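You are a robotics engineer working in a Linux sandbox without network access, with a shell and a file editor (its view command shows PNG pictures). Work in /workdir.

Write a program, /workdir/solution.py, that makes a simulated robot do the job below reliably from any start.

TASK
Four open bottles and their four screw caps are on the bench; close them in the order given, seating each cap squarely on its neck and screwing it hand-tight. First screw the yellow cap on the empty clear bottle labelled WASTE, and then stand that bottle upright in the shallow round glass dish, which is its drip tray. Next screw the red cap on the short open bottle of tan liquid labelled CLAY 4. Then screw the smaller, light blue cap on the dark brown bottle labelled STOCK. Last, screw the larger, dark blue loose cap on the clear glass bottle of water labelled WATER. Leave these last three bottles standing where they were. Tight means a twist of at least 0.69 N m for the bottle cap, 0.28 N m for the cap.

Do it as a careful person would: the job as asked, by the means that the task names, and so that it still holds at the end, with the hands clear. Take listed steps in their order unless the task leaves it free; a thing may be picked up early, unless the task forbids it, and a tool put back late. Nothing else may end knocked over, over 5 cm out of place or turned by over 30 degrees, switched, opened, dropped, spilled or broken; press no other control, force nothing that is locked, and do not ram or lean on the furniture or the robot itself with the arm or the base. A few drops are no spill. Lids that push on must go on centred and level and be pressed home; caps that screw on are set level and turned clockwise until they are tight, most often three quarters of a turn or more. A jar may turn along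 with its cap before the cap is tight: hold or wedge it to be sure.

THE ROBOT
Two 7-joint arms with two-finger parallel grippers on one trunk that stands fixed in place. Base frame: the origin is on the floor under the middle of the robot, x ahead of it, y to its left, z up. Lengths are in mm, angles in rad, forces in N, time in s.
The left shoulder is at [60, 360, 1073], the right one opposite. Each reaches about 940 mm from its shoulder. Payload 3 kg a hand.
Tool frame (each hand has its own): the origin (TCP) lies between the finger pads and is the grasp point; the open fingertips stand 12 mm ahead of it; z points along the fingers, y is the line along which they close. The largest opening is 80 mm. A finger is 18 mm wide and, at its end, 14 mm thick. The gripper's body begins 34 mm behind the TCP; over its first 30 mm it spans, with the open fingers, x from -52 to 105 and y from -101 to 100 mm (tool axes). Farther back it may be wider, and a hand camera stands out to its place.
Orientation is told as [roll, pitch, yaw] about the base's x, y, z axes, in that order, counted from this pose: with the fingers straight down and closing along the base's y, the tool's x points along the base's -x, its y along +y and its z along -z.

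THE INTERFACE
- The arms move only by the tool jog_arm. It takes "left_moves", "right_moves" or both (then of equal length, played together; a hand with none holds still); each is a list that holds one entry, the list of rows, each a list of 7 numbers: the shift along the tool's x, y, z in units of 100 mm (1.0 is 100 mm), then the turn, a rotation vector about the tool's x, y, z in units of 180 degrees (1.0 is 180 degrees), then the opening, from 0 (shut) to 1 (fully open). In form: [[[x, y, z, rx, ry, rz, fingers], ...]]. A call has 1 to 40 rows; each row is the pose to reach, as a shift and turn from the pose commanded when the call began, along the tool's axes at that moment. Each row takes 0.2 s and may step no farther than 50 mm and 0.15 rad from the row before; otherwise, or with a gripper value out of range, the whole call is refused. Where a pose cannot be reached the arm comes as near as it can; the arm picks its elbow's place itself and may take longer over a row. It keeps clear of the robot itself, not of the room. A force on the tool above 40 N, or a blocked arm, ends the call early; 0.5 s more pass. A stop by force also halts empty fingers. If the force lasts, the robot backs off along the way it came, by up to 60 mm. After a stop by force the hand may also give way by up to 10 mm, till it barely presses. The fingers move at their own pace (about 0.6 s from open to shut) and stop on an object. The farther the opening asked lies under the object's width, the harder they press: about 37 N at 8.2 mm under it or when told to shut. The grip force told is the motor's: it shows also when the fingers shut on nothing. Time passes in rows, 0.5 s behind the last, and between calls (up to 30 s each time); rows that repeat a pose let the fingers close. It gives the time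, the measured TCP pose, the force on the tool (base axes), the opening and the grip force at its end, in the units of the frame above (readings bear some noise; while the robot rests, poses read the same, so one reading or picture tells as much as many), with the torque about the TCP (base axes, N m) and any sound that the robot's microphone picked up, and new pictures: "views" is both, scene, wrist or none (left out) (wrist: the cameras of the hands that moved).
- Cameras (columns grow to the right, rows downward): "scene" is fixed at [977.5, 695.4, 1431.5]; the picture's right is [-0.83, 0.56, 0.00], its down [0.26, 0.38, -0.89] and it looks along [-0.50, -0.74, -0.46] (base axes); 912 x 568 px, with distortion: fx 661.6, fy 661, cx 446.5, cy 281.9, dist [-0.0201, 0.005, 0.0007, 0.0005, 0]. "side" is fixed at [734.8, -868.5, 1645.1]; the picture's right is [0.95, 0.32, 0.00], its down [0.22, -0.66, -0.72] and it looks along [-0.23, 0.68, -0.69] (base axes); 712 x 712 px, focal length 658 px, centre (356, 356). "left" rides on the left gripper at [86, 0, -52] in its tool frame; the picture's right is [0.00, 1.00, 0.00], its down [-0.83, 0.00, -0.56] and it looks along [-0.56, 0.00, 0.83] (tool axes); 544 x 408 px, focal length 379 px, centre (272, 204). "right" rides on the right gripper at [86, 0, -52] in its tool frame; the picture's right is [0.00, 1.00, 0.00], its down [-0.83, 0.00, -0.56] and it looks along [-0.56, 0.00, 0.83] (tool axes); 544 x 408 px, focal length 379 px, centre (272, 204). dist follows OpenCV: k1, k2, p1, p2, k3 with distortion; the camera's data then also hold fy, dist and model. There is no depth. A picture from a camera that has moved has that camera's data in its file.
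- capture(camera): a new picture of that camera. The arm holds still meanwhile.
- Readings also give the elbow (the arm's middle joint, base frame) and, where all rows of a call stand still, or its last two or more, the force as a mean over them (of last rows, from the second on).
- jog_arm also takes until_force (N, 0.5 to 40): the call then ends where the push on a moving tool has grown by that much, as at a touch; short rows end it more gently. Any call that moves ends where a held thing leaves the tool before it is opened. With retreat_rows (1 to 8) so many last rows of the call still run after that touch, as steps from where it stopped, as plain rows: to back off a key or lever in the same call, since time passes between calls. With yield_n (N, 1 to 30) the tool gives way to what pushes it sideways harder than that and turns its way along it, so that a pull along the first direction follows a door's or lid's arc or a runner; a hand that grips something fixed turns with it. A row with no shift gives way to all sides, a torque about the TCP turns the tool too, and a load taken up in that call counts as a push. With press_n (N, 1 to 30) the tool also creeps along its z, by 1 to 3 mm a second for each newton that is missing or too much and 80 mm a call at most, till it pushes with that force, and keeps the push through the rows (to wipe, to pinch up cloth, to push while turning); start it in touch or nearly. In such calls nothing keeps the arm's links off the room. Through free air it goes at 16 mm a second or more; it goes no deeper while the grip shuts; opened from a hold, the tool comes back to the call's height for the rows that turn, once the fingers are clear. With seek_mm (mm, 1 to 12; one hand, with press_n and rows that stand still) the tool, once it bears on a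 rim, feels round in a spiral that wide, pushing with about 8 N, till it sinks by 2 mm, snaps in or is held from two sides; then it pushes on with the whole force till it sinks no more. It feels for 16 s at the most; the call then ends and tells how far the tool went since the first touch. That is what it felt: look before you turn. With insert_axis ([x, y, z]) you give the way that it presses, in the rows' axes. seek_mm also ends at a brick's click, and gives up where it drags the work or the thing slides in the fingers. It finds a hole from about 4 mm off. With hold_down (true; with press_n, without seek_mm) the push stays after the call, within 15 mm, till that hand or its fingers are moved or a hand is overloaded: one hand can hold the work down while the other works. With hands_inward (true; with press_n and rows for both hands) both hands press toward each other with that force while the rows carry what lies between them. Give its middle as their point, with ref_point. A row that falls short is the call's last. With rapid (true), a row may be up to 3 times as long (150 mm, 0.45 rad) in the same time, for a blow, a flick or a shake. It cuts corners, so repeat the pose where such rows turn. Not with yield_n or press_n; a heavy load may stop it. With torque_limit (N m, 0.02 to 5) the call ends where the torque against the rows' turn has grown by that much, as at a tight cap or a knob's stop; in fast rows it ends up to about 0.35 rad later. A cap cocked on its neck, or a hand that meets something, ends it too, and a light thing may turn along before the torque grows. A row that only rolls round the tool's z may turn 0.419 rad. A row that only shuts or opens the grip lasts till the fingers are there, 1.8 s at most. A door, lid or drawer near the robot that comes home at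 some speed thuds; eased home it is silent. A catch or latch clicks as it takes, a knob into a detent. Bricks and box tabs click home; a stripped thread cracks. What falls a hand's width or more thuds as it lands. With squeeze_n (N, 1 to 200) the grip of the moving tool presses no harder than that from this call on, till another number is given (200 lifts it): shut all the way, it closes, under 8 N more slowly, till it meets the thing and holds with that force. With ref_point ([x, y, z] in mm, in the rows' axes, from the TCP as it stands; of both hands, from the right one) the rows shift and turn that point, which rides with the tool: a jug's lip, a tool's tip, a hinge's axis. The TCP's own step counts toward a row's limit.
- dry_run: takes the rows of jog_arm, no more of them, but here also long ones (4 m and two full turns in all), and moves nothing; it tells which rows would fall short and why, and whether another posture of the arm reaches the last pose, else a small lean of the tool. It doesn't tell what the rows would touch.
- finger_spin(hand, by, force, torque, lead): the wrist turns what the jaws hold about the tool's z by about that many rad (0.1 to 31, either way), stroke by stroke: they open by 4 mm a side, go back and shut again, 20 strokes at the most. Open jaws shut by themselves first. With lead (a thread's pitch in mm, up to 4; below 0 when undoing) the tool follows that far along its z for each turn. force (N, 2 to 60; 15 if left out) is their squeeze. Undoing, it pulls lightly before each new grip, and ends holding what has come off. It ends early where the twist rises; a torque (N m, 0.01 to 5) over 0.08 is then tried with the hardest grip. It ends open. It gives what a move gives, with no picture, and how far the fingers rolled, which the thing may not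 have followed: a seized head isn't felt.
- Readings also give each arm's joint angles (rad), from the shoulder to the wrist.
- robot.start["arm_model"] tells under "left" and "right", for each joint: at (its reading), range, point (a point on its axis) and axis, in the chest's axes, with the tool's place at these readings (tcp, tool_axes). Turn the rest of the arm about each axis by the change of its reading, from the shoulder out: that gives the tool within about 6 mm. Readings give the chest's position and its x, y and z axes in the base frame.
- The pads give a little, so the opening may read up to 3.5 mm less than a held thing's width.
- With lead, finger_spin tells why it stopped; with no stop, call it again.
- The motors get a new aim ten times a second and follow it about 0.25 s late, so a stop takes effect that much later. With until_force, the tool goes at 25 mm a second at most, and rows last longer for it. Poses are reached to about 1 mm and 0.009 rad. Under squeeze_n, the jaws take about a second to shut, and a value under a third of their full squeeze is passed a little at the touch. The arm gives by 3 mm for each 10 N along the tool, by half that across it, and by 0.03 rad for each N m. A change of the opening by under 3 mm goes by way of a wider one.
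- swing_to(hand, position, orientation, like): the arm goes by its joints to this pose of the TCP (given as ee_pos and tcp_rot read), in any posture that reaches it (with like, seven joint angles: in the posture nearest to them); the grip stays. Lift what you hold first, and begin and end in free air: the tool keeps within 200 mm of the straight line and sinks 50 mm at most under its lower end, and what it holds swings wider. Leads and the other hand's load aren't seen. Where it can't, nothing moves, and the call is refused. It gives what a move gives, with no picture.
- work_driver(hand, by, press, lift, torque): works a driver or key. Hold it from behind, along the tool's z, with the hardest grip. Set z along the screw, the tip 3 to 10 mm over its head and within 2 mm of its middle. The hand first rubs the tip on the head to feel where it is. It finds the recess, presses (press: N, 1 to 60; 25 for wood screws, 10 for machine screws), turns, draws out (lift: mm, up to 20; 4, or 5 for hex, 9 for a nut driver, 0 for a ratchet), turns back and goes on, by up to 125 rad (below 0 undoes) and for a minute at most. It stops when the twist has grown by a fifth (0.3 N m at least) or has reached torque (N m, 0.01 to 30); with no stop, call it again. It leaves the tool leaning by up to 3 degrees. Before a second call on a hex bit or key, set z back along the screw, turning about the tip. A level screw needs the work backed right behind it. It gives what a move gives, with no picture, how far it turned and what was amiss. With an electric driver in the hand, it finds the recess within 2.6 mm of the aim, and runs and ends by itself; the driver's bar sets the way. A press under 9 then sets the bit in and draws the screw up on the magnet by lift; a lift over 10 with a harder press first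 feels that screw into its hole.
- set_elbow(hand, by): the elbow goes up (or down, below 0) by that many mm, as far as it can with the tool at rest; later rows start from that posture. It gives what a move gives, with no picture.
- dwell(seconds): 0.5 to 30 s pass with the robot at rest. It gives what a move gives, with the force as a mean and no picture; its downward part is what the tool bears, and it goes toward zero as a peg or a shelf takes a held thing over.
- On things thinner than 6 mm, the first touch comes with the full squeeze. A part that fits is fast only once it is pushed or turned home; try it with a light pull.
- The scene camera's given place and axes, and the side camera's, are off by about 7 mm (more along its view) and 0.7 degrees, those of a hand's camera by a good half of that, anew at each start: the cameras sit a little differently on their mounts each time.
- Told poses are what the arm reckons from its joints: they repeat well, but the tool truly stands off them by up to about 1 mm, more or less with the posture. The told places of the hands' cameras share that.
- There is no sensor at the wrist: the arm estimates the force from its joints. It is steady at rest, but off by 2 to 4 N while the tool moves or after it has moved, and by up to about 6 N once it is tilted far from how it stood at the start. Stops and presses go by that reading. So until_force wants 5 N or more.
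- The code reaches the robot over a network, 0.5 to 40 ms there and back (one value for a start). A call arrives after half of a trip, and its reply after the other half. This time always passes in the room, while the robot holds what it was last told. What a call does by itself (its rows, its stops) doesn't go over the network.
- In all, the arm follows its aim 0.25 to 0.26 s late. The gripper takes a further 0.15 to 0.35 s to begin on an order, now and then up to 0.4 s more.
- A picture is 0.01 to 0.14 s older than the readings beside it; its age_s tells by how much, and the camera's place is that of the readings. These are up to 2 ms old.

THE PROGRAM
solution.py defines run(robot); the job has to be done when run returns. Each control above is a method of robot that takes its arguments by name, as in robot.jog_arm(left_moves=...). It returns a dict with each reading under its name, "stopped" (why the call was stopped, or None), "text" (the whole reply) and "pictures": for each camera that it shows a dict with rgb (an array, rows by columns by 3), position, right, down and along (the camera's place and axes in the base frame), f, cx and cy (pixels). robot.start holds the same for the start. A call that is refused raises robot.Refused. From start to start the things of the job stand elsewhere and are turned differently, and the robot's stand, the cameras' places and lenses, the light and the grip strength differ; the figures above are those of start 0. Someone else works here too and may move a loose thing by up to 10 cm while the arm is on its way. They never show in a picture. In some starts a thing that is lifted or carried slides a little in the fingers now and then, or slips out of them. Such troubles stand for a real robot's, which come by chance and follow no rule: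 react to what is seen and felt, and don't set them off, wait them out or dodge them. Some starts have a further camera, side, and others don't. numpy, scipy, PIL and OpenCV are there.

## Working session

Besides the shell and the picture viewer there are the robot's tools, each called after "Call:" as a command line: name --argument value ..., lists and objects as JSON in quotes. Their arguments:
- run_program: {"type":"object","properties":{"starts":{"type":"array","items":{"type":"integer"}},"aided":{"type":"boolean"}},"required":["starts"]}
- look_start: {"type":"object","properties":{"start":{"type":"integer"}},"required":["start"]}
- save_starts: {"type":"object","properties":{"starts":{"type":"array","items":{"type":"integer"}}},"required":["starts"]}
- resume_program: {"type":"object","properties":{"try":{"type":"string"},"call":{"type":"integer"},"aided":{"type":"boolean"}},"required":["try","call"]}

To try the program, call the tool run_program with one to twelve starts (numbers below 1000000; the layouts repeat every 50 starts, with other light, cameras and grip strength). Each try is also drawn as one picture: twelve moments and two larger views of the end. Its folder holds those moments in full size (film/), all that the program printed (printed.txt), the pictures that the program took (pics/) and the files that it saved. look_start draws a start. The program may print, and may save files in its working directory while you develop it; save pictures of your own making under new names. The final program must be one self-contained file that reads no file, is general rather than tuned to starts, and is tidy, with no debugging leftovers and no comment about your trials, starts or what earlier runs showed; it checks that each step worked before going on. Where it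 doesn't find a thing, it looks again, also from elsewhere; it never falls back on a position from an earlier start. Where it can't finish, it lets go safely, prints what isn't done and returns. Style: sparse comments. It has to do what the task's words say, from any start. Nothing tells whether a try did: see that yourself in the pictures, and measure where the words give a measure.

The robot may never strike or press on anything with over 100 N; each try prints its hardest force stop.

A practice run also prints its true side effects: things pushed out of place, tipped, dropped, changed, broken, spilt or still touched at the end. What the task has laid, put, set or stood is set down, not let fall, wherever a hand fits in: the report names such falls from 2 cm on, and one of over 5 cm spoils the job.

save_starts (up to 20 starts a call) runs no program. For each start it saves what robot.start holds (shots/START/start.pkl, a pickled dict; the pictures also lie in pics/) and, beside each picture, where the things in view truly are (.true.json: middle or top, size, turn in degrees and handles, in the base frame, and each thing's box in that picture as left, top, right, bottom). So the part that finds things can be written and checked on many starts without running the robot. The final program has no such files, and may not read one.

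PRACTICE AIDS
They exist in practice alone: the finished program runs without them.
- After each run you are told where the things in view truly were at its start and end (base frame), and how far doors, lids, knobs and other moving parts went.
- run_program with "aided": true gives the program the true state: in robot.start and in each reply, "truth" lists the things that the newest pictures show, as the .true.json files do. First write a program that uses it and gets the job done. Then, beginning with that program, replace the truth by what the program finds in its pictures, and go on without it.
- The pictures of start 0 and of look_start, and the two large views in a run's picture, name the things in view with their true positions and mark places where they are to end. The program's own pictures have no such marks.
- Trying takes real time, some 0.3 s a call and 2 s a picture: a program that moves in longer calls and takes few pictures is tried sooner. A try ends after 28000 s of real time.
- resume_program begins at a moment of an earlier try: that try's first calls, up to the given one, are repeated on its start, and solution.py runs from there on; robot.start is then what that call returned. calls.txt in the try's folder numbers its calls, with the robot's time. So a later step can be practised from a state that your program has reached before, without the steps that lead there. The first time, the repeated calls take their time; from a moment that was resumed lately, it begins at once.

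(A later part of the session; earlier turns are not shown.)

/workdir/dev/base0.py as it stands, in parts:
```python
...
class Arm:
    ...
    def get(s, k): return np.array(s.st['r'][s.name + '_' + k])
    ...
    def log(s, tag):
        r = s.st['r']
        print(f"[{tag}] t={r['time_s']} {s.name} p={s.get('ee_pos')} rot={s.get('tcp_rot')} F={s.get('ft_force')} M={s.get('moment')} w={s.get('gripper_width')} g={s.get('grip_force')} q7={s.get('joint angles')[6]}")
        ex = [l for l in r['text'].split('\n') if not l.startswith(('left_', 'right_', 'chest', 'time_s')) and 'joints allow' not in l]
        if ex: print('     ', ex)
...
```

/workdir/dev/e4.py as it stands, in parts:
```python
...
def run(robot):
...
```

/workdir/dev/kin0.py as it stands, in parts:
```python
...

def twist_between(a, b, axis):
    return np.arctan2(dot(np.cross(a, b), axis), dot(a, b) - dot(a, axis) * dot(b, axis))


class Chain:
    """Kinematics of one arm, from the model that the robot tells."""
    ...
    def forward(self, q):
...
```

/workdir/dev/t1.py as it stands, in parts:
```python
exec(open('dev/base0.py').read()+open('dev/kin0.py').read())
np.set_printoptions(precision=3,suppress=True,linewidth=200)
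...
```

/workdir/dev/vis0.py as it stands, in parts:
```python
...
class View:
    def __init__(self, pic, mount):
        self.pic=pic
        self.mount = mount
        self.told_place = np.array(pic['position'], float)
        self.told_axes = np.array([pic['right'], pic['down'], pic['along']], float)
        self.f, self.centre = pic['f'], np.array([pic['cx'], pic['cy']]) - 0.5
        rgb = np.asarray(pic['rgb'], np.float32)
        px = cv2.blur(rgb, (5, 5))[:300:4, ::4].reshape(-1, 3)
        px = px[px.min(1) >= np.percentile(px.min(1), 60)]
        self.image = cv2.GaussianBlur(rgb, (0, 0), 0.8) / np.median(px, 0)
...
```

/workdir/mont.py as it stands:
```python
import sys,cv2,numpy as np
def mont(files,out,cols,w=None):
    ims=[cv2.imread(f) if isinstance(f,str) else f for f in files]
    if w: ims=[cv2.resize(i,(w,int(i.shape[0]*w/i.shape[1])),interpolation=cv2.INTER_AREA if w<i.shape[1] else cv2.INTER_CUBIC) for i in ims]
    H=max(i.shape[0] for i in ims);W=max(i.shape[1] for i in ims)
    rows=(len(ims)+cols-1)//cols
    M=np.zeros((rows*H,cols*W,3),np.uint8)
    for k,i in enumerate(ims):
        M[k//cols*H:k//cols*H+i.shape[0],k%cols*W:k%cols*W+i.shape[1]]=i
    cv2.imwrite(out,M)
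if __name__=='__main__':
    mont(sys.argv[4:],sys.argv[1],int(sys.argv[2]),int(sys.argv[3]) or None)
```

```bash
cd /workdir; mkdir -p src; cat > src/p0_head.py <<'E'
"""Screws four caps on four bottles and stands the waste bottle in its dish."""
import heapq
import math
from collections import namedtuple

import cv2
import numpy as np
from scipy import ndimage
from scipy.spatial import cKDTree
from scipy.spatial.transform import Rotation as Rot

BENCH = 900.0
UP = np.array([0.0, 0.0, 1.0])
TOOL_DOWN = np.diag([-1.0, 1.0, -1.0])

# Things are bodies of revolution. A profile lists (radius, height); a single pair is a visible ring.
# A colour is a box of log(red / green), log(blue / green) and brightness, against the bench's grey.
Kind = namedtuple('Kind', 'radius height colour body neck ring', defaults=(None, None))
GLASS = [(33.5, 0.6), (35.0, 5.0), (34.9, 96.5), (32.6, 100.0), (29.3, 107.0)]
GLASS_NECK = [(21.6, 120.0), (20.6, 140.1)]
WIDE_CAP = [(28.2, 0.6), (27.0, 20.7), (25.7, 24.7)]
KINDS = {
    'yellow cap': Kind(28.5, 26, ((0.0, 0.3), (-4.0, -0.55), (0.2, 9)), WIDE_CAP),
    'red cap': Kind(28.5, 31, ((0.45, 4.0), (-0.08, 0.5), (0.15, 9)), [(28.1, 0.4), (27.0, 25.9), (25.9, 29.6)]),
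    'light blue cap': Kind(23.5, 26, ((-0.45, -0.08), (0.25, 0.66), (0.25, 9)), [(23.6, 0.7), (23.5, 25.1)]),
    'dark blue cap': Kind(28.5, 26, ((-0.8, 0.0), (0.55, 4.0), (0.15, 9)), WIDE_CAP),
    'CLAY 4 bottle': Kind(32, 114, ((0.07, 0.28), (-0.42, -0.09), (0.4, 9)),
                          [(29.2, 3.8), (30.0, 5.3), (29.3, 68.6), (27.9, 73.9)],
                          [(21.8, 96.0), (20.6, 114.3)], [(18.7, 92.2)]),
    'STOCK bottle': Kind(35, 136, ((0.04, 1.0), (-0.15, 0.15), (0.0, 0.42)),
                         [(33.9, 2.5), (35.0, 4.9), (34.7, 85.6), (32.6, 93.0)], [(18.3, 112.0), (18.3, 136.1)]),
    'WASTE bottle': Kind(35, 140, ((-0.2, -0.04), (-0.09, -0.012), (0.2, 1.3)), GLASS, GLASS_NECK),
    'WATER bottle': Kind(35, 140, ((-0.2, -0.035), (-0.02, 0.05), (0.3, 1.6)), GLASS, GLASS_NECK, [(32.8, 77.1)]),
    'dish': Kind(44, 14, None, None, None, [(43.3, 15.0)]),
}


def unit(v):
    return v / np.maximum(np.linalg.norm(v, axis=-1, keepdims=True), 1e-9)


def dot(a, b):
    return (a * b).sum(-1)


def wrap(a):
    return (a + math.pi) % (2 * math.pi) - math.pi


def heading(angle):
    return np.array([math.cos(angle), math.sin(angle)])


def above(xy, height):
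    return np.array([xy[0], xy[1], BENCH + height])


def distance(a, b):
    return float(np.hypot(a[0] - b[0], a[1] - b[1]))
E
cat > src/p1_vision.py <<'E'


class Thing:
    def __init__(self, name, xy=None):
        self.name, self.kind, self.xy = name, KINDS[name], xy
        self.foot = 0.0
        self.cap, self.cap_level = None, 0.0

    @property
    def top(self):
        return self.foot + (self.cap_level + self.cap.kind.height if self.cap else self.kind.height)

    def profiles(self):
        kind = self.kind
        head = [(r, z + self.cap_level) for r, z in self.cap.kind.body] if self.cap else kind.neck
        ring = None if self.cap and kind.ring and kind.ring[0][1] > self.cap_level - 10 else kind.ring
        return [p for p in (kind.body, head, ring) if p]

    def cylinders(self):
        """The solid as (radius, top) pairs."""
        if not self.kind.neck:
            return [(self.kind.radius, self.top)]
        head = self.cap.kind.radius if self.cap else self.kind.neck[0][0] + 1
        return [(self.kind.radius, self.foot + self.kind.height - 32), (head, self.top)]

    def at(self, xy):
        twin = Thing(self.name, np.array(xy, float))
        twin.foot, twin.cap, twin.cap_level = self.foot, self.cap, self.cap_level
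        return twin


def contour(profile, foot, eye):
    """The closed curve on a convex profile that an eye above it sees as its outline."""
    r, z = np.array(profile).T
    phi = np.linspace(0, 2 * math.pi, 73)
    radial = np.stack([np.cos(phi), np.sin(phi), 0 * phi], 1)
    sight = eye - foot
    k = np.argmax((r - (radial @ sight)[:, None]) / np.maximum(sight[2] - z, 1.0), 1)
    return foot + radial * r[k, None] + np.outer(z[k], UP)


class View:
    """A hand camera's picture. mount, shared by the camera's views, corrects its told place."""

    def __init__(self, picture, mount, tcp, tool, opening):
        self.mount = mount
        self.told_place = np.array(picture['position'], float)
        self.told_axes = np.array([picture['right'], picture['down'], picture['along']], float)
        self.f, self.centre = picture['f'], np.array([picture['cx'], picture['cy']]) - 0.5
        rgb = np.asarray(picture['rgb'], np.float32)
        self.size = np.array(rgb.shape[1::-1])
        self.blocked = np.zeros(rgb.shape[:2], np.uint8)
        for side in (1, -1):
            finger = [(x, side * (opening / 2 + y), z) for x in (-13, 14)
                      for y, z in ((-7, 18), (20, 18), (-7, -34), (36, -34))]
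            self.fill(self.blocked, tcp + np.array(finger) @ tool.T)
        soft = cv2.GaussianBlur(rgb, (0, 0), 1.5) + 1
        pixels = soft[::3, ::3][self.blocked[::3, ::3] == 0]
        pixels = pixels[pixels.min(1) >= 0.75 * np.percentile(pixels.min(1), 88)]
        grey = np.median(pixels, 0)
        self.image = cv2.GaussianBlur(rgb, (0, 0), 0.8) / grey
        soft = soft / grey + 0.03
        self.tone = np.dstack([np.log(soft[..., 0] / soft[..., 1]), np.log(soft[..., 2] / soft[..., 1]), soft.max(2)])

    def pose(self, nudge=0.0):
        mount = self.mount + nudge
        return (self.told_place + mount[:3] @ self.told_axes,
                Rot.from_rotvec(mount[3:] / 500).as_matrix() @ self.told_axes)

    @property
    def eye(self):
        return self.told_place + self.mount[:3] @ self.told_axes

    def project(self, points, nudge=0.0):
        place, axes = self.pose(nudge)
        d = (points - place) @ axes.T
        return self.centre + np.clip(self.f * d[..., :2] / np.maximum(d[..., 2:], 1.0), -9e3, 9e3)

    def fill(self, mask, points, value=1):
        cv2.fillConvexPoly(mask, cv2.convexHull(np.rint(self.project(points)).astype(np.int32)), value)

    def lookup(self, image, uv, outside):
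        cell = np.rint(uv).astype(int)
        inside = ((cell >= 3) & (cell < self.size - 3)).all(-1)
        cell = cell * inside[..., None]
        return np.where(inside, image[cell[..., 1], cell[..., 0]], outside)

    def coloured(self, colour):
        low, high = np.array(colour, np.float32).T
        return ((self.tone >= low) & (self.tone <= high)).all(2)

    def contours(self, thing):
        return [contour(p, above(thing.xy, thing.foot), self.eye) for p in thing.profiles()]

    def hidden(self, things, behind=None):
        """Pixels covered by the fingers and by the things (those in front of `behind`, if given)."""
        mask = self.blocked.copy()
        for thing in things:
            if behind is not None:
                nearer = distance(thing.xy, self.eye) < distance(behind.xy, self.eye)
                if thing.name == behind.name or not thing.kind.body or not nearer:
                    continue
            if (above(thing.xy, thing.top) - self.eye) @ self.told_axes[2] > 40:
                for curve in self.contours(thing):
                    self.fill(mask, curve)
        return cv2.dilate(mask, np.ones((7, 7), np.uint8))

    def outline(self, thing, hidden):
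        """Visible points on a thing's edges, their normals in the picture, and their share of all."""
        if (above(thing.xy, thing.top) - self.eye) @ self.told_axes[2] < 45:
            return np.zeros((0, 3)), np.zeros((0, 2)), 0.0
        profiles, curves = thing.profiles(), self.contours(thing)
        points, normals, total = [], [], 0
        for i, curve in enumerate(curves):
            uv = self.project(curve)
            length = np.r_[0, np.cumsum(np.linalg.norm(np.diff(uv, axis=0), axis=1))]
            t = np.interp(np.arange(0, length[-1] - 1, max(3, length[-1] / 200)), length, np.arange(len(uv)))
            j = t.astype(int)
            p = curve[j] + (t - j)[:, None] * (curve[j + 1] - curve[j])
            own = np.zeros_like(hidden)
            for k, other in enumerate(curves):
                if k != i and len(profiles[k]) > 1 and (len(profiles[i]) > 1 or thing.cap and k == 1):
                    if not (thing.cap and i == 1):
                        self.fill(own, other)
            here = self.project(p)
            edge = self.lookup(cv2.dilate(own, np.ones((5, 5), np.uint8)), here, 0) == 0
            seen = edge & (self.lookup(hidden, here, 1) == 0)
            total += edge.sum()
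            points.append(p[seen])
            normals.append((unit(uv[j + 1] - uv[j])[:, ::-1] * [1, -1])[seen])
        points = np.concatenate(points)
        return points, np.concatenate(normals), len(points) / max(total, 1)

    def edges(self, uv, normals, reach):
        """Offsets and strengths (0 to 1) of the edges that cross each normal within `reach` pixels."""
        steps = np.arange(-reach - 2, reach + 3)
        line = uv[:, None] + steps[:, None] * normals[:, None]
        along = (normals[:, ::-1] * [-1, 1])[:, None]
        strips = [cv2.remap(self.image, (line + k * along).astype(np.float32), None, cv2.INTER_LINEAR,
                            borderMode=cv2.BORDER_REPLICATE) for k in (-2, -1, 0, 1, 2)]
        mean = sum(strips) / 5
        slope = np.linalg.norm(mean[:, 2:] - mean[:, :-2], axis=2)
        askew = np.linalg.norm(strips[4] - strips[0], axis=2)[:, 2:-2] / 2
        left, mid, right = slope[:, :-2], slope[:, 1:-1], slope[:, 2:]
        peak = (mid > left) & (mid >= right) & (askew < 0.5 * mid)
        shift = np.clip(0.5 * (left - right) / np.minimum(left - 2 * mid + right, -1e-6), -0.5, 0.5)
        return steps[2:-2] + shift, peak * np.clip((mid - 0.015) / 0.045, 0, 1)

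    def evidence(self, thing, others):
        """(share of the thing in view, how well its edges show, how well its colour shows)."""
        hidden = self.hidden(others, thing)
        points, normals, share = self.outline(thing, hidden)
        if len(points) < 12:
            return 0.0, 0.0, 0.0
        offset, strength = self.edges(self.project(points), normals, 3)
        edge = (strength * np.exp(-0.5 * (offset / 1.5) ** 2)).max(1).mean()
        if not thing.kind.colour:
            return share, edge, 1.0
        core = np.zeros_like(hidden)
        self.fill(core, contour(thing.kind.body, above(thing.xy, thing.foot), self.eye))
        match = self.coloured(thing.kind.colour)
        if thing.cap:
            lid = np.zeros_like(hidden)
            self.fill(lid, self.contours(thing)[1])
            core, match = core | lid, np.where(lid, self.coloured(thing.cap.kind.colour), match)
        core = (core > 0) & (hidden == 0)
        return share, edge, (match & core).sum() / max(core.sum(), 1)


def belief(thing, views, others):
    """(how much of the thing the views cover, 0 to 1 for how well it shows at its place)."""
    share, edge, colour = np.array([v.evidence(thing, others) for v in views]).T
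    weight = share ** 2 / max((share ** 2).sum(), 1e-9)
    return share.max(), float(weight @ (edge * np.minimum(colour / 0.4, 1)))


def refine(things, views, others, reaches=(5, 3, 2, 2), mounts=()):
    """Fits the things' places, and the given camera mounts, to the edges in the views."""
    first = 2 * len(things)
    for reach in reaches:
        size = first + 6 * len(mounts)
        normal = np.diag(np.r_[np.full(first, 0.02), np.full(size - first, 0.4)])
        rhs = np.r_[np.zeros(first), -0.4 * np.ravel(mounts)]
        for view in views:
            slots = [first + 6 * k for k, m in enumerate(mounts) if m is view.mount]
            for i, thing in enumerate(things):
                points, normals, _ = view.outline(thing, view.hidden(others, thing))
                if len(points) < 12:
                    continue
                uv = view.project(points)
                offset, strength = view.edges(uv, normals, reach)
                strength = strength / (1 + (3 * offset / reach) ** 2)
                best = np.arange(len(uv)), strength.argmax(1)
                offset, weight = offset[best], strength[best]
                if (weight > 0).mean() < 0.35:
                    continue
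                moved = [view.project(points + e) for e in np.eye(3)[:2]]
                columns = [2 * i, 2 * i + 1]
                for slot in slots:
                    moved += [view.project(points, e) for e in np.eye(6)]
                    columns += range(slot, slot + 6)
                jacobian = np.array([dot(m - uv, normals) for m in moved])
                normal[np.ix_(columns, columns)] += (jacobian * weight) @ jacobian.T
                rhs[columns] += jacobian @ (weight * offset)
        step = np.linalg.solve(normal, rhs)
        for i, thing in enumerate(things):
            thing.xy = thing.xy + step[2 * i:2 * i + 2]
        for k, mount in enumerate(mounts):
            mount += step[first + 6 * k:first + 6 * k + 6]


def snap(thing, views, others, span=18):
    """Moves a thing to the place nearby where most edges agree with its outline."""
    grid = np.mgrid[-span:span + 0.1:1.0, -span:span + 0.1:1.0].reshape(2, -1).T
    score = np.zeros(len(grid))
    for view in views:
        points, normals, _ = view.outline(thing, view.hidden(others, thing))
        if len(points) < 12:
            continue
        uv = view.project(points)
        gain = np.array([dot(view.project(points + e) - uv, normals) for e in np.eye(3)[:2]])
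        shifts = np.rint(grid @ gain).astype(int)
        reach = int(np.abs(shifts).max())
        strength = ndimage.gaussian_filter1d(view.edges(uv, normals, reach)[1], 1.2, axis=1)
        score += strength[np.arange(len(uv)), shifts + reach].sum(1)
    if score.max() > 0:
        thing.xy = thing.xy + grid[score.argmax()]


class Grid:
    """Square cells over the ground that the arms can cover."""

    def __init__(self, cell):
        self.cell, self.corner = cell, np.array([-100.0, -1150.0])
        self.shape = (int(1250 / cell), int(2300 / cell))
        self.xy = self.corner + cell * np.moveaxis(np.indices(self.shape), 0, -1)

    def level(self, height):
        return np.dstack([self.xy, np.full(self.shape, BENCH + height)])

    def index(self, xy):
        cell = np.clip(np.rint((xy[..., :2] - self.corner) / self.cell).astype(int), 0, np.array(self.shape) - 1)
        return cell[..., 0], cell[..., 1]


def candidates(thing, views, count):
    """Likely places of a thing, by its colour or, if it has none, by its ring."""
    grid = Grid(5.0 if thing.kind.colour else 2.5)
    votes, looks = np.zeros(grid.shape), np.zeros(grid.shape)
    for view in views:
        if thing.kind.colour:
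            low, high = thing.kind.body[0][1], thing.kind.body[-1][1]
            low = min(thing.kind.ring[0][1], high) - 30 if thing.kind.ring else low
            layers = [(thing.kind.colour, np.linspace(low, high, 5)[1:4])]
            if thing.cap:
                layers = [(thing.cap.kind.colour, thing.cap_level + np.array([6, 13, 20]))]
            for colour, heights in layers:
                blur = 0.45 * thing.kind.radius * view.f / (view.eye[2] - BENCH + 60)
                match = cv2.GaussianBlur(view.coloured(colour).astype(np.float32), (0, 0), blur)
                for height in heights:
                    uv = view.project(grid.level(thing.foot + height))
                    seen = view.lookup(view.blocked, uv, 1) == 0
                    votes += seen * view.lookup(match, uv, 0)
                    looks += seen
        else:
            radius, height = thing.kind.ring[0]
            grey = view.image.mean(2)
            line = np.abs(cv2.GaussianBlur(grey, (0, 0), 0.8) - cv2.GaussianBlur(grey, (0, 0), 2.5))
            line = cv2.GaussianBlur(np.minimum(line, 0.04) / 0.04, (0, 0), 1.0)
            uv = view.project(grid.level(height))
            seen = (view.lookup(view.blocked, uv, 1) == 0).astype(np.float32)
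            line = seen * view.lookup(line, uv, 0).astype(np.float32)
            r = grid.cell * np.hypot(*np.mgrid[-26:27, -26:27])
            ring, beside = np.abs(r - radius) < 2, np.abs(np.abs(r - radius) - 11) < 3
            kernel = (ring / ring.sum() - beside / beside.sum()).astype(np.float32)
            votes += 3 * cv2.filter2D(line, -1, kernel)
            looks += 3 * cv2.filter2D(seen, -1, (ring / ring.sum()).astype(np.float32))
    score = votes / (looks + 2)
    peaks = (score == ndimage.maximum_filter(score, int(45 / grid.cell))) & (score > 0.04)
    return grid.xy[peaks][np.argsort(-score[peaks])[:count]]


def find(thing, views, others, allowed=lambda xy: True):
    """The best supported (place, belief) of a thing in the views; other things' places are taken."""
    best = (None, 0.0)
    places = [xy for xy in candidates(thing, views, 30) if allowed(xy)]
    for xy in places[:4]:
        twin = thing.at(xy)
        snap(twin, views, others)
        refine([twin], views, others, (4, 2))
        covered, score = belief(twin, views, others)
        taken = any(o.name != thing.name and o.kind.body and distance(o.xy, twin.xy) < 35 for o in others)
        if covered > 0.5 and not taken and score > best[1]:
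            best = (twin.xy, score)
    return best
E
cat > dev/tv.py <<'E'
import pickle,time,sys
exec(open('src/p0_head.py').read()+open('src/p1_vision.py').read())
np.set_printoptions(precision=2,suppress=True,linewidth=200)
ns={'__name__':'x'};exec(open('dev/ov.py').read(),ns)
N=dict(yellow='yellow cap',red='red cap',light='light blue cap',blue='dark blue cap',clay='CLAY 4 bottle',stock='STOCK bottle',waste='WASTE bottle',water='WATER bottle',dish='dish')
SH,MM=pickle.load(open('dev/shapes.pkl','rb'))
def load(s,cal=False):
    P=ns['kinds'](pickle.load(open(f'runs/007_start{s}/views.pkl','rb')))
    M={c:(MM[s][c].copy() if cal else np.zeros(6)) for c in('left','right')};V=[]
    for p in P:
        if p['cam'] in M:
            v=View(p,M[p['cam']],np.array(p['tcp']),Rot.from_euler('xyz',p['rot']).as_matrix()@TOOL_DOWN,p['width']);v.tag=p['tag'];v.cam=p['cam'];v.T={N[k]:x[:2] for k,x in p['T'].items()};v.rgb=p['rgb'];V.append(v)
    return V,M
if __name__=='__main__':
  for s in MM:
    V,M=load(s);S=[v for v in V if v.tag in('start','survey')]
    T={}
    for v in S:T.update(v.T)
    t0=time.time();known=[];msg=''
    for rnd in range(2):
        for n in list(KINDS)[:4] if rnd==0 else KINDS:
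            known=[k for k in known if k.name!=n]
            xy,b=find(Thing(n),S,known)
            if xy is not None and b>(.2,.45)[rnd]: known.append(Thing(n,xy))
            msg+=f" {n[:5]} {b:.2f}/{distance(xy,T[n]) if xy is not None else -1:.1f}"
        refine(known,S,known,(10,8,6,4,3,2) if rnd==0 else (3,2),list(M.values()));msg+=' |'
    print(s,msg,'%.0fs'%(time.time()-t0),[round(distance(k.xy,T[k.name]),1) for k in known])
    print('     cross',[ (a[:5],b[:5],round(belief(Thing(a,k.xy),S,[])[1],2)) for a,b in(('WASTE bottle','WATER bottle'),('WATER bottle','WASTE bottle'),('light blue cap','dark blue cap'),('dark blue cap','light blue cap')) for k in known if k.name==b])
E
OMP_NUM_THREADS=1 python3 dev/tv.py
```

```text
0  yello 0.81/6.0 red c 0.81/5.8 light 0.57/1.6 dark  0.61/1.6 | yello 0.94/0.7 red c 0.99/1.0 light 0.98/0.7 dark  0.99/0.6 CLAY  0.77/1.2 STOCK 0.95/1.0 WASTE 0.75/1.1 WATER 0.82/1.3 dish 0.96/1.1 | 9s [1.2, 1.3, 1.1, 1.1, 1.4, 1.4, 1.4, 1.9, 1.6]
     cross [('WASTE', 'WATER', 0.16), ('WATER', 'WASTE', 0.34), ('light', 'dark ', 0.22), ('dark ', 'light', 0.0)]
2  yello 0.75/3.4 red c 0.68/3.4 light 0.58/1.0 dark  0.61/4.9 | yello 0.92/0.9 red c 0.97/1.0 light 0.95/1.2 dark  0.98/1.2 CLAY  0.74/1.7 STOCK 0.95/1.7 WASTE 0.87/1.4 WATER 0.73/1.3 dish 0.96/1.8 | 9s [1.5, 1.6, 1.9, 1.9, 2.4, 2.5, 2.1, 2.2, 2.6]
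     cross [('WASTE', 'WATER', 0.12), ('WATER', 'WASTE', 0.24), ('light', 'dark ', 0.26), ('dark ', 'light', 0.0)]
10  yello 0.00/-1.0 red c 0.04/314.2 light 0.91/3.3 dark  0.80/3.1 | yello 0.00/-1.0 red c 0.03/310.7 light 0.99/0.7 dark  0.97/0.3 CLAY  0.67/3.9 STOCK 0.30/7.8 WASTE 0.93/1.1 WATER 0.77/0.6 dish 0.92/0.4 | 7s [1.3, 0.8, 2.6, 1.9, 0.5, 1.2]
     cross [('WASTE', 'WATER', 0.12), ('WATER', 'WASTE', 0.31), ('light', 'dark ', 0.31), ('dark ', 'light', 0.0)]
16  yello 0.88/1.6 red c 0.89/1.1 light 0.87/1.2 dark  0.92/1.0 | yello 0.95/1.5 red c 0.98/1.4 light 0.95/1.0 dark  0.99/0.7 CLAY  0.83/1.1 STOCK 0.94/1.2 WASTE 0.89/1.2 WATER 0.80/1.1 dish 0.88/3.6 | 8s [2.2, 2.0, 1.6, 1.3, 1.9, 2.0, 1.8, 1.7, 3.3]
     cross [('WASTE', 'WATER', 0.06), ('WATER', 'WASTE', 0.48), ('light', 'dark ', 0.29), ('dark ', 'light', 0.0)]
18  yello 0.80/5.6 red c 0.80/4.8 light 0.63/3.7 dark  0.68/3.9 | yello 0.95/0.2 red c 0.99/0.2 light 0.99/0.5 dark  0.99/0.6 CLAY  0.74/0.5 STOCK 0.96/0.7 WASTE 0.89/0.4 WATER 0.81/0.6 dish 0.86/2.3 | 9s [0.4, 0.5, 0.8, 0.9, 1.0, 1.0, 0.8, 0.9, 3.2]
     cross [('WASTE', 'WATER', 0.07), ('WATER', 'WASTE', 0.21), ('light', 'dark ', 0.19), ('dark ', 'light', 0.0)]
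20  yello 0.68/2.0 red c 0.67/1.9 light 0.65/4.7 dark  0.75/3.9 | yello 0.94/0.7 red c 0.98/0.8 light 0.98/1.0 dark  0.97/0.9 CLAY  0.74/0.9 STOCK 0.96/0.8 WASTE 0.86/1.0 WATER 0.78/0.7 dish 0.98/0.8 | 9s [0.7, 0.6, 0.7, 0.7, 0.6, 0.7, 0.8, 0.7, 1.0]
     cross [('WASTE', 'WATER', 0.06), ('WATER', 'WASTE', 0.29), ('light', 'dark ', 0.19), ('dark ', 'light', 0.0)]
27  yello 0.57/5.2 red c 0.65/5.7 light 0.63/5.3 dark  0.76/4.3 | yello 0.90/1.8 red c 0.97/1.6 light 0.88/1.7 dark  0.98/1.6 CLAY  0.77/1.8 STOCK 0.96/1.8 WASTE 0.91/2.2 WATER 0.78/2.1 dish 0.96/2.5 | 9s [2.0, 1.8, 2.1, 2.0, 2.2, 2.1, 2.6, 2.6, 3.0]
     cross [('WASTE', 'WATER', 0.07), ('WATER', 'WASTE', 0.37), ('light', 'dark ', 0.13), ('dark ', 'light', 0.0)]
29  yello 0.63/3.8 red c 0.60/3.1 light 0.58/7.4 dark  0.74/7.8 | yello 0.93/0.8 red c 0.99/0.6 light 0.97/0.6 dark  0.99/0.5 CLAY  0.76/1.1 STOCK 0.98/0.8 WASTE 0.89/0.9 WATER 0.75/0.6 dish 0.93/0.5 | 9s [0.9, 0.7, 0.9, 0.8, 1.3, 1.1, 1.0, 0.8, 1.1]
     cross [('WASTE', 'WATER', 0.05), ('WATER', 'WASTE', 0.22), ('light', 'dark ', 0.15), ('dark ', 'light', 0.0)]
```

```bash
cd /workdir; python3 - <<'E'
s=open('dev/kin0.py').read()
s=s[s.index('def twist_between'):]
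s+='''
    def balls(self, q):
        """Spheres (centres, radii) that cover the elbow, the forearm and the wrist."""
        tcp, tool, points, axes = self.forward(q)
        elbow, wrist = points[3], points[4]
        start = wrist - dot(wrist - elbow, axes[4]) * axes[4]
        centres = [elbow, *np.linspace(start, wrist, 5)[1:], wrist + 70 * axes[5], wrist - 70 * axes[5],
                   tcp - 215 * tool[:, 2], tcp - 150 * tool[:, 2]]
        return np.array(centres), np.array([95, 75, 75, 75, 60, 55, 55, 58, 50])
'''
open('src/p2_kin.py','w').write('\n\n'+s)
E
cat > src/p3_plan.py <<'E'


def box_points(x, y, z, pitch=8):
    axes = [np.linspace(a, b, int((b - a) / pitch) + 2) for a, b in (x, y, z)]
    points = np.stack(np.meshgrid(*axes, indexing='ij'), -1)
    shell = np.ones(points.shape[:3], bool)
    shell[1:-1, 1:-1, 1:-1] = False
    return points[shell]


CAMERA_AXES = np.array([[0.83, 0, 0.56], [0, 1, 0], [-0.56, 0, 0.83]])
PALM = np.concatenate([
    box_points((-20, 20), (-102, 102), (-55, -34)),
    box_points((-26, 26), (-104, 104), (-125, -55), 13),
    box_points((-33, 33), (-93, 93), (-152, -112), 14),
    box_points((-52, -28), (-17, 17), (-82, -45), 5),
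    box_points((-13, 13), (-13, 13), (-13, 13), 4) @ CAMERA_AXES + [94, 0, -65],
    np.linspace((30, 0, -88), (80, 0, -68), 8),
    [(45 * math.cos(a), 45 * math.sin(a), z) for a in np.arange(0, 6.28, 0.314) for z in range(-260, -109, 15)]])
FINGER = np.concatenate([box_points((-9.5, 9.5), (0, 15), (-7, 12)), box_points((-10, 10), (4, 22), (-20, -7)),
                         box_points((-11, 11), (10, 27), (-34, -20))])

OPEN = 80.0
BITE = 4.0
HOLD_SHORT = 5.0
YAW_STEP = math.radians(10)
TILTS = np.radians([0, -10, 10, -20, 20, -28, 28])
WRIST_REACH = (330.0, 703.0)

Stroke = namedtuple('Stroke', 'arm tilt first last')
Hold = namedtuple('Hold', 'arm azimuth height standoff posture')
Route = namedtuple('Route', 'arm tilt offset lift path')


def hand_points(tcp, tool, opening=OPEN):
    finger = FINGER + [0, opening / 2, 0]
    return tcp + np.concatenate([PALM, finger, finger * [1, -1, 1]]) @ tool.T


def from_above(yaw, tilt=0.0):
    return Rot.from_euler('xyz', [0, tilt, yaw]).as_matrix() @ TOOL_DOWN


def from_side(azimuth):
    ahead = np.r_[heading(azimuth), 0]
    return np.stack([UP, np.cross(ahead, UP), ahead], 1)


def hold_pose(xy, hold, back=HOLD_SHORT, height=None):
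    return above(xy - back * heading(hold.azimuth), height or hold.height), from_side(hold.azimuth)


def longest_run(flags):
    edges = np.flatnonzero(np.diff(np.r_[0, np.asarray(flags, int), 0])).reshape(-1, 2)
    return max(edges, key=lambda run: run[1] - run[0], default=(0, 0))


class Planner:
    """Chooses grips, holds and routes that keep clear of the things and of the bench's other gear."""

    def __init__(self, arms, bench):
        self.arms, self.bench = arms, bench
        self.obstacles = []

    def without(self, things, *left_out):
        self.obstacles = [t for t in things if t.name not in [x.name for x in left_out]]
        return self

    def gaps(self, points):
        gap = points[:, 2] - BENCH - self.bench.height[self.bench.grid.index(points)]
        for thing in self.obstacles:
            radial = np.hypot(points[:, 0] - thing.xy[0], points[:, 1] - thing.xy[1])
            for radius, top in thing.cylinders():
                gap = np.minimum(gap, np.maximum(radial - radius, points[:, 2] - BENCH - top))
        return gap

    def clear(self, tcp, tool, opening=OPEN, margin=3.5):
        return self.gaps(hand_points(tcp, tool, opening)).min() >= margin

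    def stroke(self, arm, xy, height, tilt, hold=None):
        """The longest clockwise sweep of a hand that grips from above."""
        yaws = arm.bearing(xy) + arm.yaw_offsets()
        tcp = above(xy, height)
        if hold:
            other = cKDTree(hand_points(*hold_pose(xy, hold)))
            centres, radii = hold.arm.chain.balls(hold.posture[-1])

        def free(yaw):
            tool = from_above(yaw, tilt)
            if not (arm.reaches(tcp, tool) and arm.reaches(tcp + 45 * UP, tool, 8) and self.clear(tcp, tool, 72)):
                return False
            if not hold:
                return True
            posture = arm.natural(tcp, tool)
            if posture is None or other.query(hand_points(tcp, tool), distance_upper_bound=9)[0].min() < 8:
                return False
            own, sizes = arm.chain.balls(posture)
            return (np.linalg.norm(own[:, None] - centres, axis=2) - sizes[:, None] - radii).min() > 25

        start, end = longest_run([free(yaw) for yaw in yaws])
        return Stroke(arm, tilt, yaws[end - 1], yaws[start]) if end > start else None

    def best_stroke(self, arms, xy, height, hold=None, least=0.6):
        best, best_worth = None, -math.inf
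        for tilt in TILTS:
            if best_worth >= 2.0 - 4 * abs(tilt):
                break
            for arm in arms:
                stroke = self.stroke(arm, xy, height, tilt, hold)
                if stroke and stroke.first - stroke.last >= least:
                    worth = min(stroke.first - stroke.last, 2.0) - 4 * abs(tilt)
                    if worth > best_worth:
                        best, best_worth = stroke, worth
        return best

    def holds(self, arm, xy):
        """Level grips round a bottle's body, the roomiest first."""
        found = []
        for azimuth in arm.bearing(xy) + np.radians(np.arange(-100, 101, 8)):
            for height in (58.0, 68.0):
                hold = Hold(arm, azimuth, height, 0, None)
                tcp, tool = hold_pose(xy, hold)
                if distance(tcp - 207 * tool[:, 2], arm.chain.shoulder) > WRIST_REACH[1]:
                    break
                room = []
                for back in (HOLD_SHORT, 22, 40, 58):
                    points = hand_points(*hold_pose(xy, hold, back))
                    gaps = self.gaps(points)
                    if gaps.min() < 4.5:
                        break
                    room.append(gaps[gaps < points[:, 2] - BENCH].min(initial=25))
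                    hold = hold._replace(standoff=back)
                if len(room) < 2:
                    continue
                postures, margin = self.hold_postures(xy, hold)
                if margin > 0.15:
                    worth = min(room) / 25 + hold.standoff / 58 + 2 * min(margin, 0.5)
                    found.append((worth, hold._replace(posture=postures)))
                break
        return [hold for _, hold in sorted(found, key=lambda pair: -pair[0])]

    def hold_postures(self, xy, hold):
        """Joint angles on the way down and in, and their least margin to the limits."""
        chain = hold.arm.chain
        way = [hold_pose(xy, hold, hold.standoff, h) for h in (260, 190, 120, hold.height)] + [hold_pose(xy, hold)]
        options = [chain.postures(*pose, 120) for pose in way]
        best = (None, 0.0)
        if not all(len(q) for q, _ in options):
            return best
        for q, margin in sorted(zip(*options[-1]), key=lambda pair: abs(pair[0][2]))[:8]:
            postures = [q]
            for others, margins in options[-2::-1]:
                steps = np.linalg.norm(others - postures[0], axis=1)
                k = steps.argmin()
                margin = min(margin, margins[k]) if steps[k] < 0.7 else 0
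                postures.insert(0, others[k])
            margin = min(margin, q[3] - 0.6, q[5]) - 0.1 * abs(q[2])
            if margin > best[1]:
                centres, radii = chain.balls(q)
                if centres[0, 2] > BENCH + 200 and (self.gaps(centres) - radii)[:-2].min() > 12:
                    best = (postures, margin)
        return best

    def tightening(self, bottle, xy):
        """A hold for one hand and a stroke for the other, with the bottle at xy."""
        height = bottle.top - BITE
        for turner in sorted(self.arms, key=lambda arm: arm.range_to(xy)):
            holder = next(arm for arm in self.arms if arm is not turner)
            if turner.range_to(xy) > 890:
                continue
            for hold in self.holds(holder, xy)[:4]:
                stroke = self.best_stroke([turner], xy, height, hold)
                if stroke:
                    return hold, stroke
        return None

    def room(self, thing, lift=0.0):
        """For each cell, the gap round a thing whose foot is there at this height."""
        grid = self.bench.grid
        gap = grid.cell * ndimage.distance_transform_edt(self.bench.top & (self.bench.height <= max(lift - 8, 0)))
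        gap -= grid.cell / 2
        for other in self.obstacles:
            if other.top > lift - 8:
                gap = np.minimum(gap, np.linalg.norm(grid.xy - other.xy, axis=2) - other.kind.radius)
        return gap - thing.kind.radius

    def spots(self, thing, near, spacing=2):
        """Roomy places on the bare bench, nearest first."""
        grid = self.bench.grid
        places = grid.xy[::spacing, ::spacing][self.room(thing)[::spacing, ::spacing] > 25]
        return places[np.argsort(np.linalg.norm(places - near, axis=1))]

    def path(self, start, goal, room):
        """A short way through the cells with room, which prefers wide gaps."""
        grid = self.bench.grid
        toll = np.where(room > 4, 1 + (np.maximum(32 - room, 0) / 9) ** 2, math.inf)
        first, last = (tuple(int(i) for i in grid.index(np.asarray(p))) for p in (start, goal))
        for i, j in (first, last):
            patch = toll[i - 1:i + 2, j - 1:j + 2]
            patch[:] = np.minimum(patch, 30)
        queue, came = [(0.0, first, None)], {}
        while queue and last not in came:
            cost, cell, parent = heapq.heappop(queue)
            if cell in came:
                continue
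            came[cell] = parent
            for di, dj in ((1, 0), (0, 1), (-1, 0), (0, -1), (1, 1), (1, -1), (-1, 1), (-1, -1)):
                to = (cell[0] + di, cell[1] + dj)
                if to not in came and 0 <= to[0] < grid.shape[0] and 0 <= to[1] < grid.shape[1] and toll[to] < 99:
                    heapq.heappush(queue, (cost + math.hypot(di, dj) * toll[to], to, cell))
        if last not in came:
            return None
        cells = [last]
        while came[cells[-1]]:
            cells.append(came[cells[-1]])
        path = np.array([start] + [grid.xy[c] for c in cells[-2:0:-1]] + [goal])
        for _ in range(3):
            path[1:-1] = (path[:-2] + 2 * path[1:-1] + path[2:]) / 4
        return path

    def route(self, thing, goal, arms):
        """How one of the arms can carry a thing to the goal, as low and as upright as may be."""
        height = thing.top - BITE
        width = 2 * thing.cylinders()[-1][0]
        for lift in (10.0, 42.0, 160.0):
            room = self.room(thing, lift)
            for tilt in TILTS:
                for arm in arms:
                    ranges = np.linalg.norm(self.bench.grid.xy - arm.chain.shoulder[:2], axis=2)
                    ends = [arm.range_to(thing.xy), arm.range_to(goal)]
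                    path = None
                    for offset in sorted(arm.yaw_offsets(), key=abs):
                        poses = [(above(xy, height), from_above(arm.bearing(xy) + offset, tilt))
                                 for xy in (thing.xy, goal)]
                        if not all(arm.reaches(p, R) and arm.reaches(p + max(lift, 45) * UP, R, 8)
                                   and self.clear(p, R, 72) for p, R in poses):
                            continue
                        if path is None:
                            span = (ranges < max(*ends, 740) + 5) & (ranges > min(*ends, 430) - 5)
                            path = self.path(thing.xy, goal, np.where(span, room, 0))
                        if path is None:
                            break
                        if all(self.clear(above(xy, height + lift), from_above(arm.bearing(xy) + offset, tilt), width)
                               for xy in path):
                            return Route(arm, tilt, offset, lift, path)
        return None
E
cat > dev/tp.py <<'E'
import pickle,time,sys,json,glob
exec(''.join(open(f'src/{f}.py').read() for f in('p0_head','p1_vision','p2_kin','p3_plan')))
np.set_printoptions(precision=2,suppress=True,linewidth=200)
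class A:
    def __init__(s,n,st): s.name=n;s.chain=Chain(st['arm_model'][n],st);s.side=1 if n=='left' else -1
    def bearing(self,xy): return math.atan2(xy[1]-self.chain.shoulder[1],xy[0]-self.chain.shoulder[0])
    def range_to(self,xy): return distance(xy,self.chain.shoulder)
    def yaw_offsets(self): return np.sort(self.side*YAW_STEP*np.arange(-20,11))
    def reaches(self,tcp,tool,extra=0.):
        line=tcp-207*tool[:,2]-self.chain.shoulder
        along=line@tool[:,2]
        d=math.hypot(along,np.linalg.norm(line-along*tool[:,2])-88)
        return 215<d<WRIST_REACH[1]+extra
    def natural(self,tcp,tool):
        q,m=self.chain.postures(tcp,tool,240)
        return q[np.argmin(q[:,2]**2+.3*q[:,4]**2+.1*q[:,0]**2)] if len(q) else None
class B: pass
def layout(s):
    T={}
    for f in glob.glob(f'shots/{s}/pics/*.true.json'):
        for t in json.load(open(f))['things']:
            n={'waste bottle':'WASTE bottle','water bottle':'WATER bottle','sample bottle':'CLAY 4 bottle','lab bottle':'STOCK bottle','petri dish':'dish'}.get(t['name'])
            if t['name']=='bottle cap' and t['centre'][2]==915: n='red cap'
            if n: T[n]=Thing(n,np.array(t['centre'][:2]))
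    a=math.pi/4 if s==10 else 0;R=np.array([heading(a),heading(a+math.pi/2)]).T
    for n,p in(('yellow cap',(70,80)),('dark blue cap',(-10,-460)),('light blue cap',(-10,-340))): T[n]=Thing(n,T['red cap'].xy+R@p)
    b=B();b.grid=Grid(10.);u=(b.grid.xy-T['red cap'].xy)@R+[630,280];x,y=u[...,0],u[...,1]
    b.top=x>542;b.height=np.zeros(x.shape)
    b.height[(x>822+(y+430)*.17)&(y>-450)&(y<-100)]=210;b.height[(x>845)&(y>-110)&(y<-40)]=120
    b.height[(x>870)&(y>285)&(y<475)]=80;b.height[(x>830)&(y>520)]=250;b.height[x>1000]=250
    return T,b
if __name__=='__main__':
  for s in map(int,sys.argv[1:]):
    st=pickle.load(open(f'shots/{s}/start.pkl','rb'));arms=[A('left',st),A('right',st)]
    T,b=layout(s);P=Planner(arms,b);L=list(T.values());t0=time.time();out=f'{s:2d}'
    ds=lambda k:'none' if not k else f"{k.arm.name[0]}{math.degrees(k.tilt):.0f}/{math.degrees(k.first-k.last):.0f}"
    for c,n in(('yellow cap','WASTE bottle'),('red cap','CLAY 4 bottle'),('light blue cap','STOCK bottle'),('dark blue cap','WATER bottle')):
        c,t=T[c],T[n];L.remove(c);t.cap=c;t.cap_level=t.kind.height+4-c.kind.height;P.without(L,t)
        k=P.best_stroke([a for a in arms if a.range_to(c.xy)<790],t.xy,t.top-4)
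        out+=f' | {n[:5]} {ds(k)}'
        for xy in [t.xy,*P.spots(t,t.xy)[:400]]:
            r=P.tightening(t,xy)
            if r:
                ro=P.route(t,xy,arms) if xy is not t.xy else 1
                if ro: break
        if r: out+=f" h{math.degrees(r[0].azimuth):.0f},{r[0].standoff} {ds(r[1])}"+('' if xy is t.xy else f" MOVE {distance(xy,t.xy):.0f}^{ro and ro.lift:.0f}")
        else: out+=' FAIL'
        if n[:3]=='WAS':
            t.xy=xy;ro=P.without(L,t,T['dish']).route(t,T['dish'].xy,arms);t.xy=T['dish'].xy
            out+=f" dish {ro.arm.name[0]}{math.degrees(ro.tilt):.0f}^{ro.lift:.0f}" if ro else ' dish NONE'
    print(out,'%.0fs'%(time.time()-t0),flush=True)
E
export OMP_NUM_THREADS=1; (python3 dev/tp.py $(seq 0 14) > /tmp/a.txt 2>&1 & python3 dev/tp.py $(seq 15 29) > /tmp/b.txt 2>&1; wait); cat /tmp/a.txt /tmp/b.txt
```

```text
 0 | WASTE l0/300 h-44,58 l0/110 dish r0^42 | CLAY  l0/300 h-13,58 l10/100 | STOCK l0/300 h4,58 l0/100 | WATER r0/220 h9,58 r0/100 MOVE 30^10 2s
 1 | WASTE l0/300 h-5,58 l0/100 dish r0^42 | CLAY  l0/300 h8,58 l-10/90 MOVE 39^10 | STOCK l0/300 h-68,58 r0/100 | WATER r0/300 h-12,58 r0/110 2s
 2 | WASTE l0/300 h-57,58 l0/100 dish r0^10 | CLAY  l0/300 h8,58 l-10/90 MOVE 10^10 | STOCK l-10/100 h10,58 l-10/60 | WATER r0/300 h-70,58 r0/100 1s
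 3 | WASTE l0/300 h-20,58 l0/100 dish r-10^42 | CLAY  l0/300 h-8,58 l10/100 MOVE 29^10 | STOCK l0/300 h-2,58 r0/100 | WATER r0/300 h-11,58 r0/110 2s
 4 | WASTE l0/300 h22,58 l0/100 dish r-10^42 | CLAY  l0/300 h18,58 l-10/100 MOVE 27^10 | STOCK l0/300 h-31,58 l0/100 | WATER r0/300 h11,58 r0/100 1s
 5 | WASTE l0/300 h-29,58 l0/90 dish r0^10 | CLAY  l0/300 h-81,58 r-28/40 MOVE 9^10 | STOCK l0/300 h-70,58 r0/100 | WATER r0/300 h-38,58 r0/100 MOVE 39^10 1s
 6 | WASTE l0/300 h-41,58 l0/100 dish r0^42 | CLAY  l-20/100 h-1,58 l-10/40 MOVE 80^10 | STOCK r-10/160 h-57,58 r-10/40 | WATER r-10/100 h-9,58 r0/110 MOVE 62^10 4s
 7 | WASTE l0/300 h-3,58 r0/100 dish r0^42 | CLAY  l0/300 h-30,58 l10/90 | STOCK l0/300 h10,58 r0/100 MOVE 91^10 | WATER r0/300 h-12,58 r0/100 2s
 8 | WASTE l0/300 h-10,58 l0/110 dish r0^10 | CLAY  l0/300 h6,58 l10/100 MOVE 22^10 | STOCK l0/300 h-2,58 l0/100 | WATER l0/300 h30,58 r0/100 1s
 9 | WASTE l0/300 h11,58 r0/90 dish r0^42 | CLAY  l0/300 h-19,58 l10/100 | STOCK r0/300 h-57,58 r0/100 | WATER r0/300 h-37,58 r0/100 1s
10 | WASTE l0/300 h43,58 l0/100 dish l0^10 | CLAY  l0/300 h61,58 l10/100 MOVE 142^10 | STOCK l0/300 h49,58 l0/100 MOVE 88^10 | WATER l0/300 h24,58 l0/100 1s
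11 | WASTE l0/300 h-10,58 l0/110 dish r0^42 | CLAY  l0/300 h-7,58 l10/100 | STOCK r0/300 h1,58 r0/80 | WATER r0/300 h-26,58 r0/100 MOVE 32^10 1s
12 | WASTE l0/300 h-13,58 r0/100 dish r0^42 | CLAY  l0/300 h-23,58 l10/100 | STOCK l0/300 h37,58 r-10/60 | WATER r0/230 h-13,58 r0/100 1s
13 | WASTE l0/300 h-31,58 l0/90 dish r0^42 | CLAY  l0/300 h-1,58 l-10/40 MOVE 32^10 | STOCK r-20/120 h25,58 r10/40 MOVE 4^10 | WATER r0/300 h-54,58 r0/110 5s
14 | WASTE l-10/100 h-26,58 l0/90 MOVE 112^10 dish r0^10 | CLAY  l0/300 h-80,58 r-28/50 | STOCK l0/300 h-83,58 r0/100 | WATER r0/120 h-29,58 r0/110 MOVE 119^10 3s
15 | WASTE l0/300 h3,58 r0/100 dish r0^42 | CLAY  l0/300 h6,58 l-10/40 | STOCK r0/300 h-6,58 r0/100 | WATER r0/300 h-36,58 r0/100 MOVE 93^10 1s
16 | WASTE l0/300 h-7,58 l0/100 dish r-10^160 | CLAY  l10/60 h8,58 l-10/90 MOVE 60^10 | STOCK l-20/120 h-53,58 r-20/40 MOVE 84^10 | WATER r0/300 h-69,58 r0/100 2s
17 | WASTE l0/300 h33,58 r0/90 dish r0^42 | CLAY  l0/300 h-17,58 l10/100 | STOCK l-10/140 h-81,58 r-28/40 MOVE 41^10 | WATER r0/300 h-5,58 r0/100 1s
18 | WASTE l0/300 h-3,58 l0/90 dish r-28^160 | CLAY  l0/300 h-92,58 r-28/50 MOVE 57^10 | STOCK l-20/120 h-56,58 r-20/40 MOVE 145^10 | WATER l0/300 h-43,58 l0/100 4s
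19 | WASTE l0/300 h3,58 l0/100 dish r0^42 | CLAY  l0/300 h-85,58 r-10/50 | STOCK r0/300 h2,58 r0/100 | WATER r0/250 h-31,58 r0/100 MOVE 52^10 1s
20 | WASTE l0/300 h-20,58 l0/100 dish r0^10 | CLAY  l0/300 h-0,58 l10/100 | STOCK r-10/80 h-0,58 r10/60 | WATER r0/300 h-62,58 r0/110 1s
21 | WASTE l0/300 h-4,58 l0/110 dish r0^42 | CLAY  l0/300 h-21,58 l10/100 | STOCK r0/300 h-1,58 r0/80 | WATER r0/300 h-8,58 r0/100 MOVE 46^10 1s
22 | WASTE l0/300 h14,58 l0/100 dish r0^42 | CLAY  l0/300 h70,58 l-10/100 | STOCK l0/300 h-34,58 l0/100 | WATER r0/240 h-16,58 r0/110 1s
23 | WASTE l0/300 h-28,58 l0/100 dish r0^42 | CLAY  l0/300 h-82,58 r-28/60 | STOCK r0/300 h-5,58 r0/100 | WATER r0/300 h-22,58 r0/100 MOVE 31^10 2s
24 | WASTE l0/300 h-22,58 l0/100 dish r-10^42 | CLAY  l0/300 h16,58 l-10/40 | STOCK l0/300 h-4,58 r0/100 | WATER r0/300 h-11,58 r0/110 1s
25 | WASTE l0/300 h-13,58 l0/90 dish r-10^10 | CLAY  l0/300 h15,58 l10/40 MOVE 31^10 | STOCK r0/300 h-2,58 r0/100 | WATER r0/300 h-31,58 r0/100 4s
26 | WASTE l0/300 h-17,58 l0/110 dish r0^42 | CLAY  l-10/140 h-75,58 r-28/40 MOVE 12^10 | STOCK r0/300 h-7,58 r0/100 | WATER r0/300 h-25,58 r0/100 MOVE 51^10 2s
27 | WASTE l0/300 h-29,58 l0/90 MOVE 145^10 dish r0^10 | CLAY  l0/300 h-15,58 l10/90 | STOCK l0/300 h7,58 r0/100 | WATER r0/110 h65,58 l-28/40 2s
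28 | WASTE l0/300 h-2,58 r0/100 dish r0^42 | CLAY  l0/300 h-0,58 l10/100 | STOCK l-28/60 h9,58 r-20/40 MOVE 51^10 | WATER r0/250 h-49,58 r0/100 MOVE 25^10 3s
29 | WASTE l0/300 h10,58 l0/100 dish r0^42 | CLAY  l0/300 h-19,58 l10/90 | STOCK l0/300 h-8,58 r0/100 | WATER r0/250 h-38,58 r0/100 MOVE 58^10 1s
```

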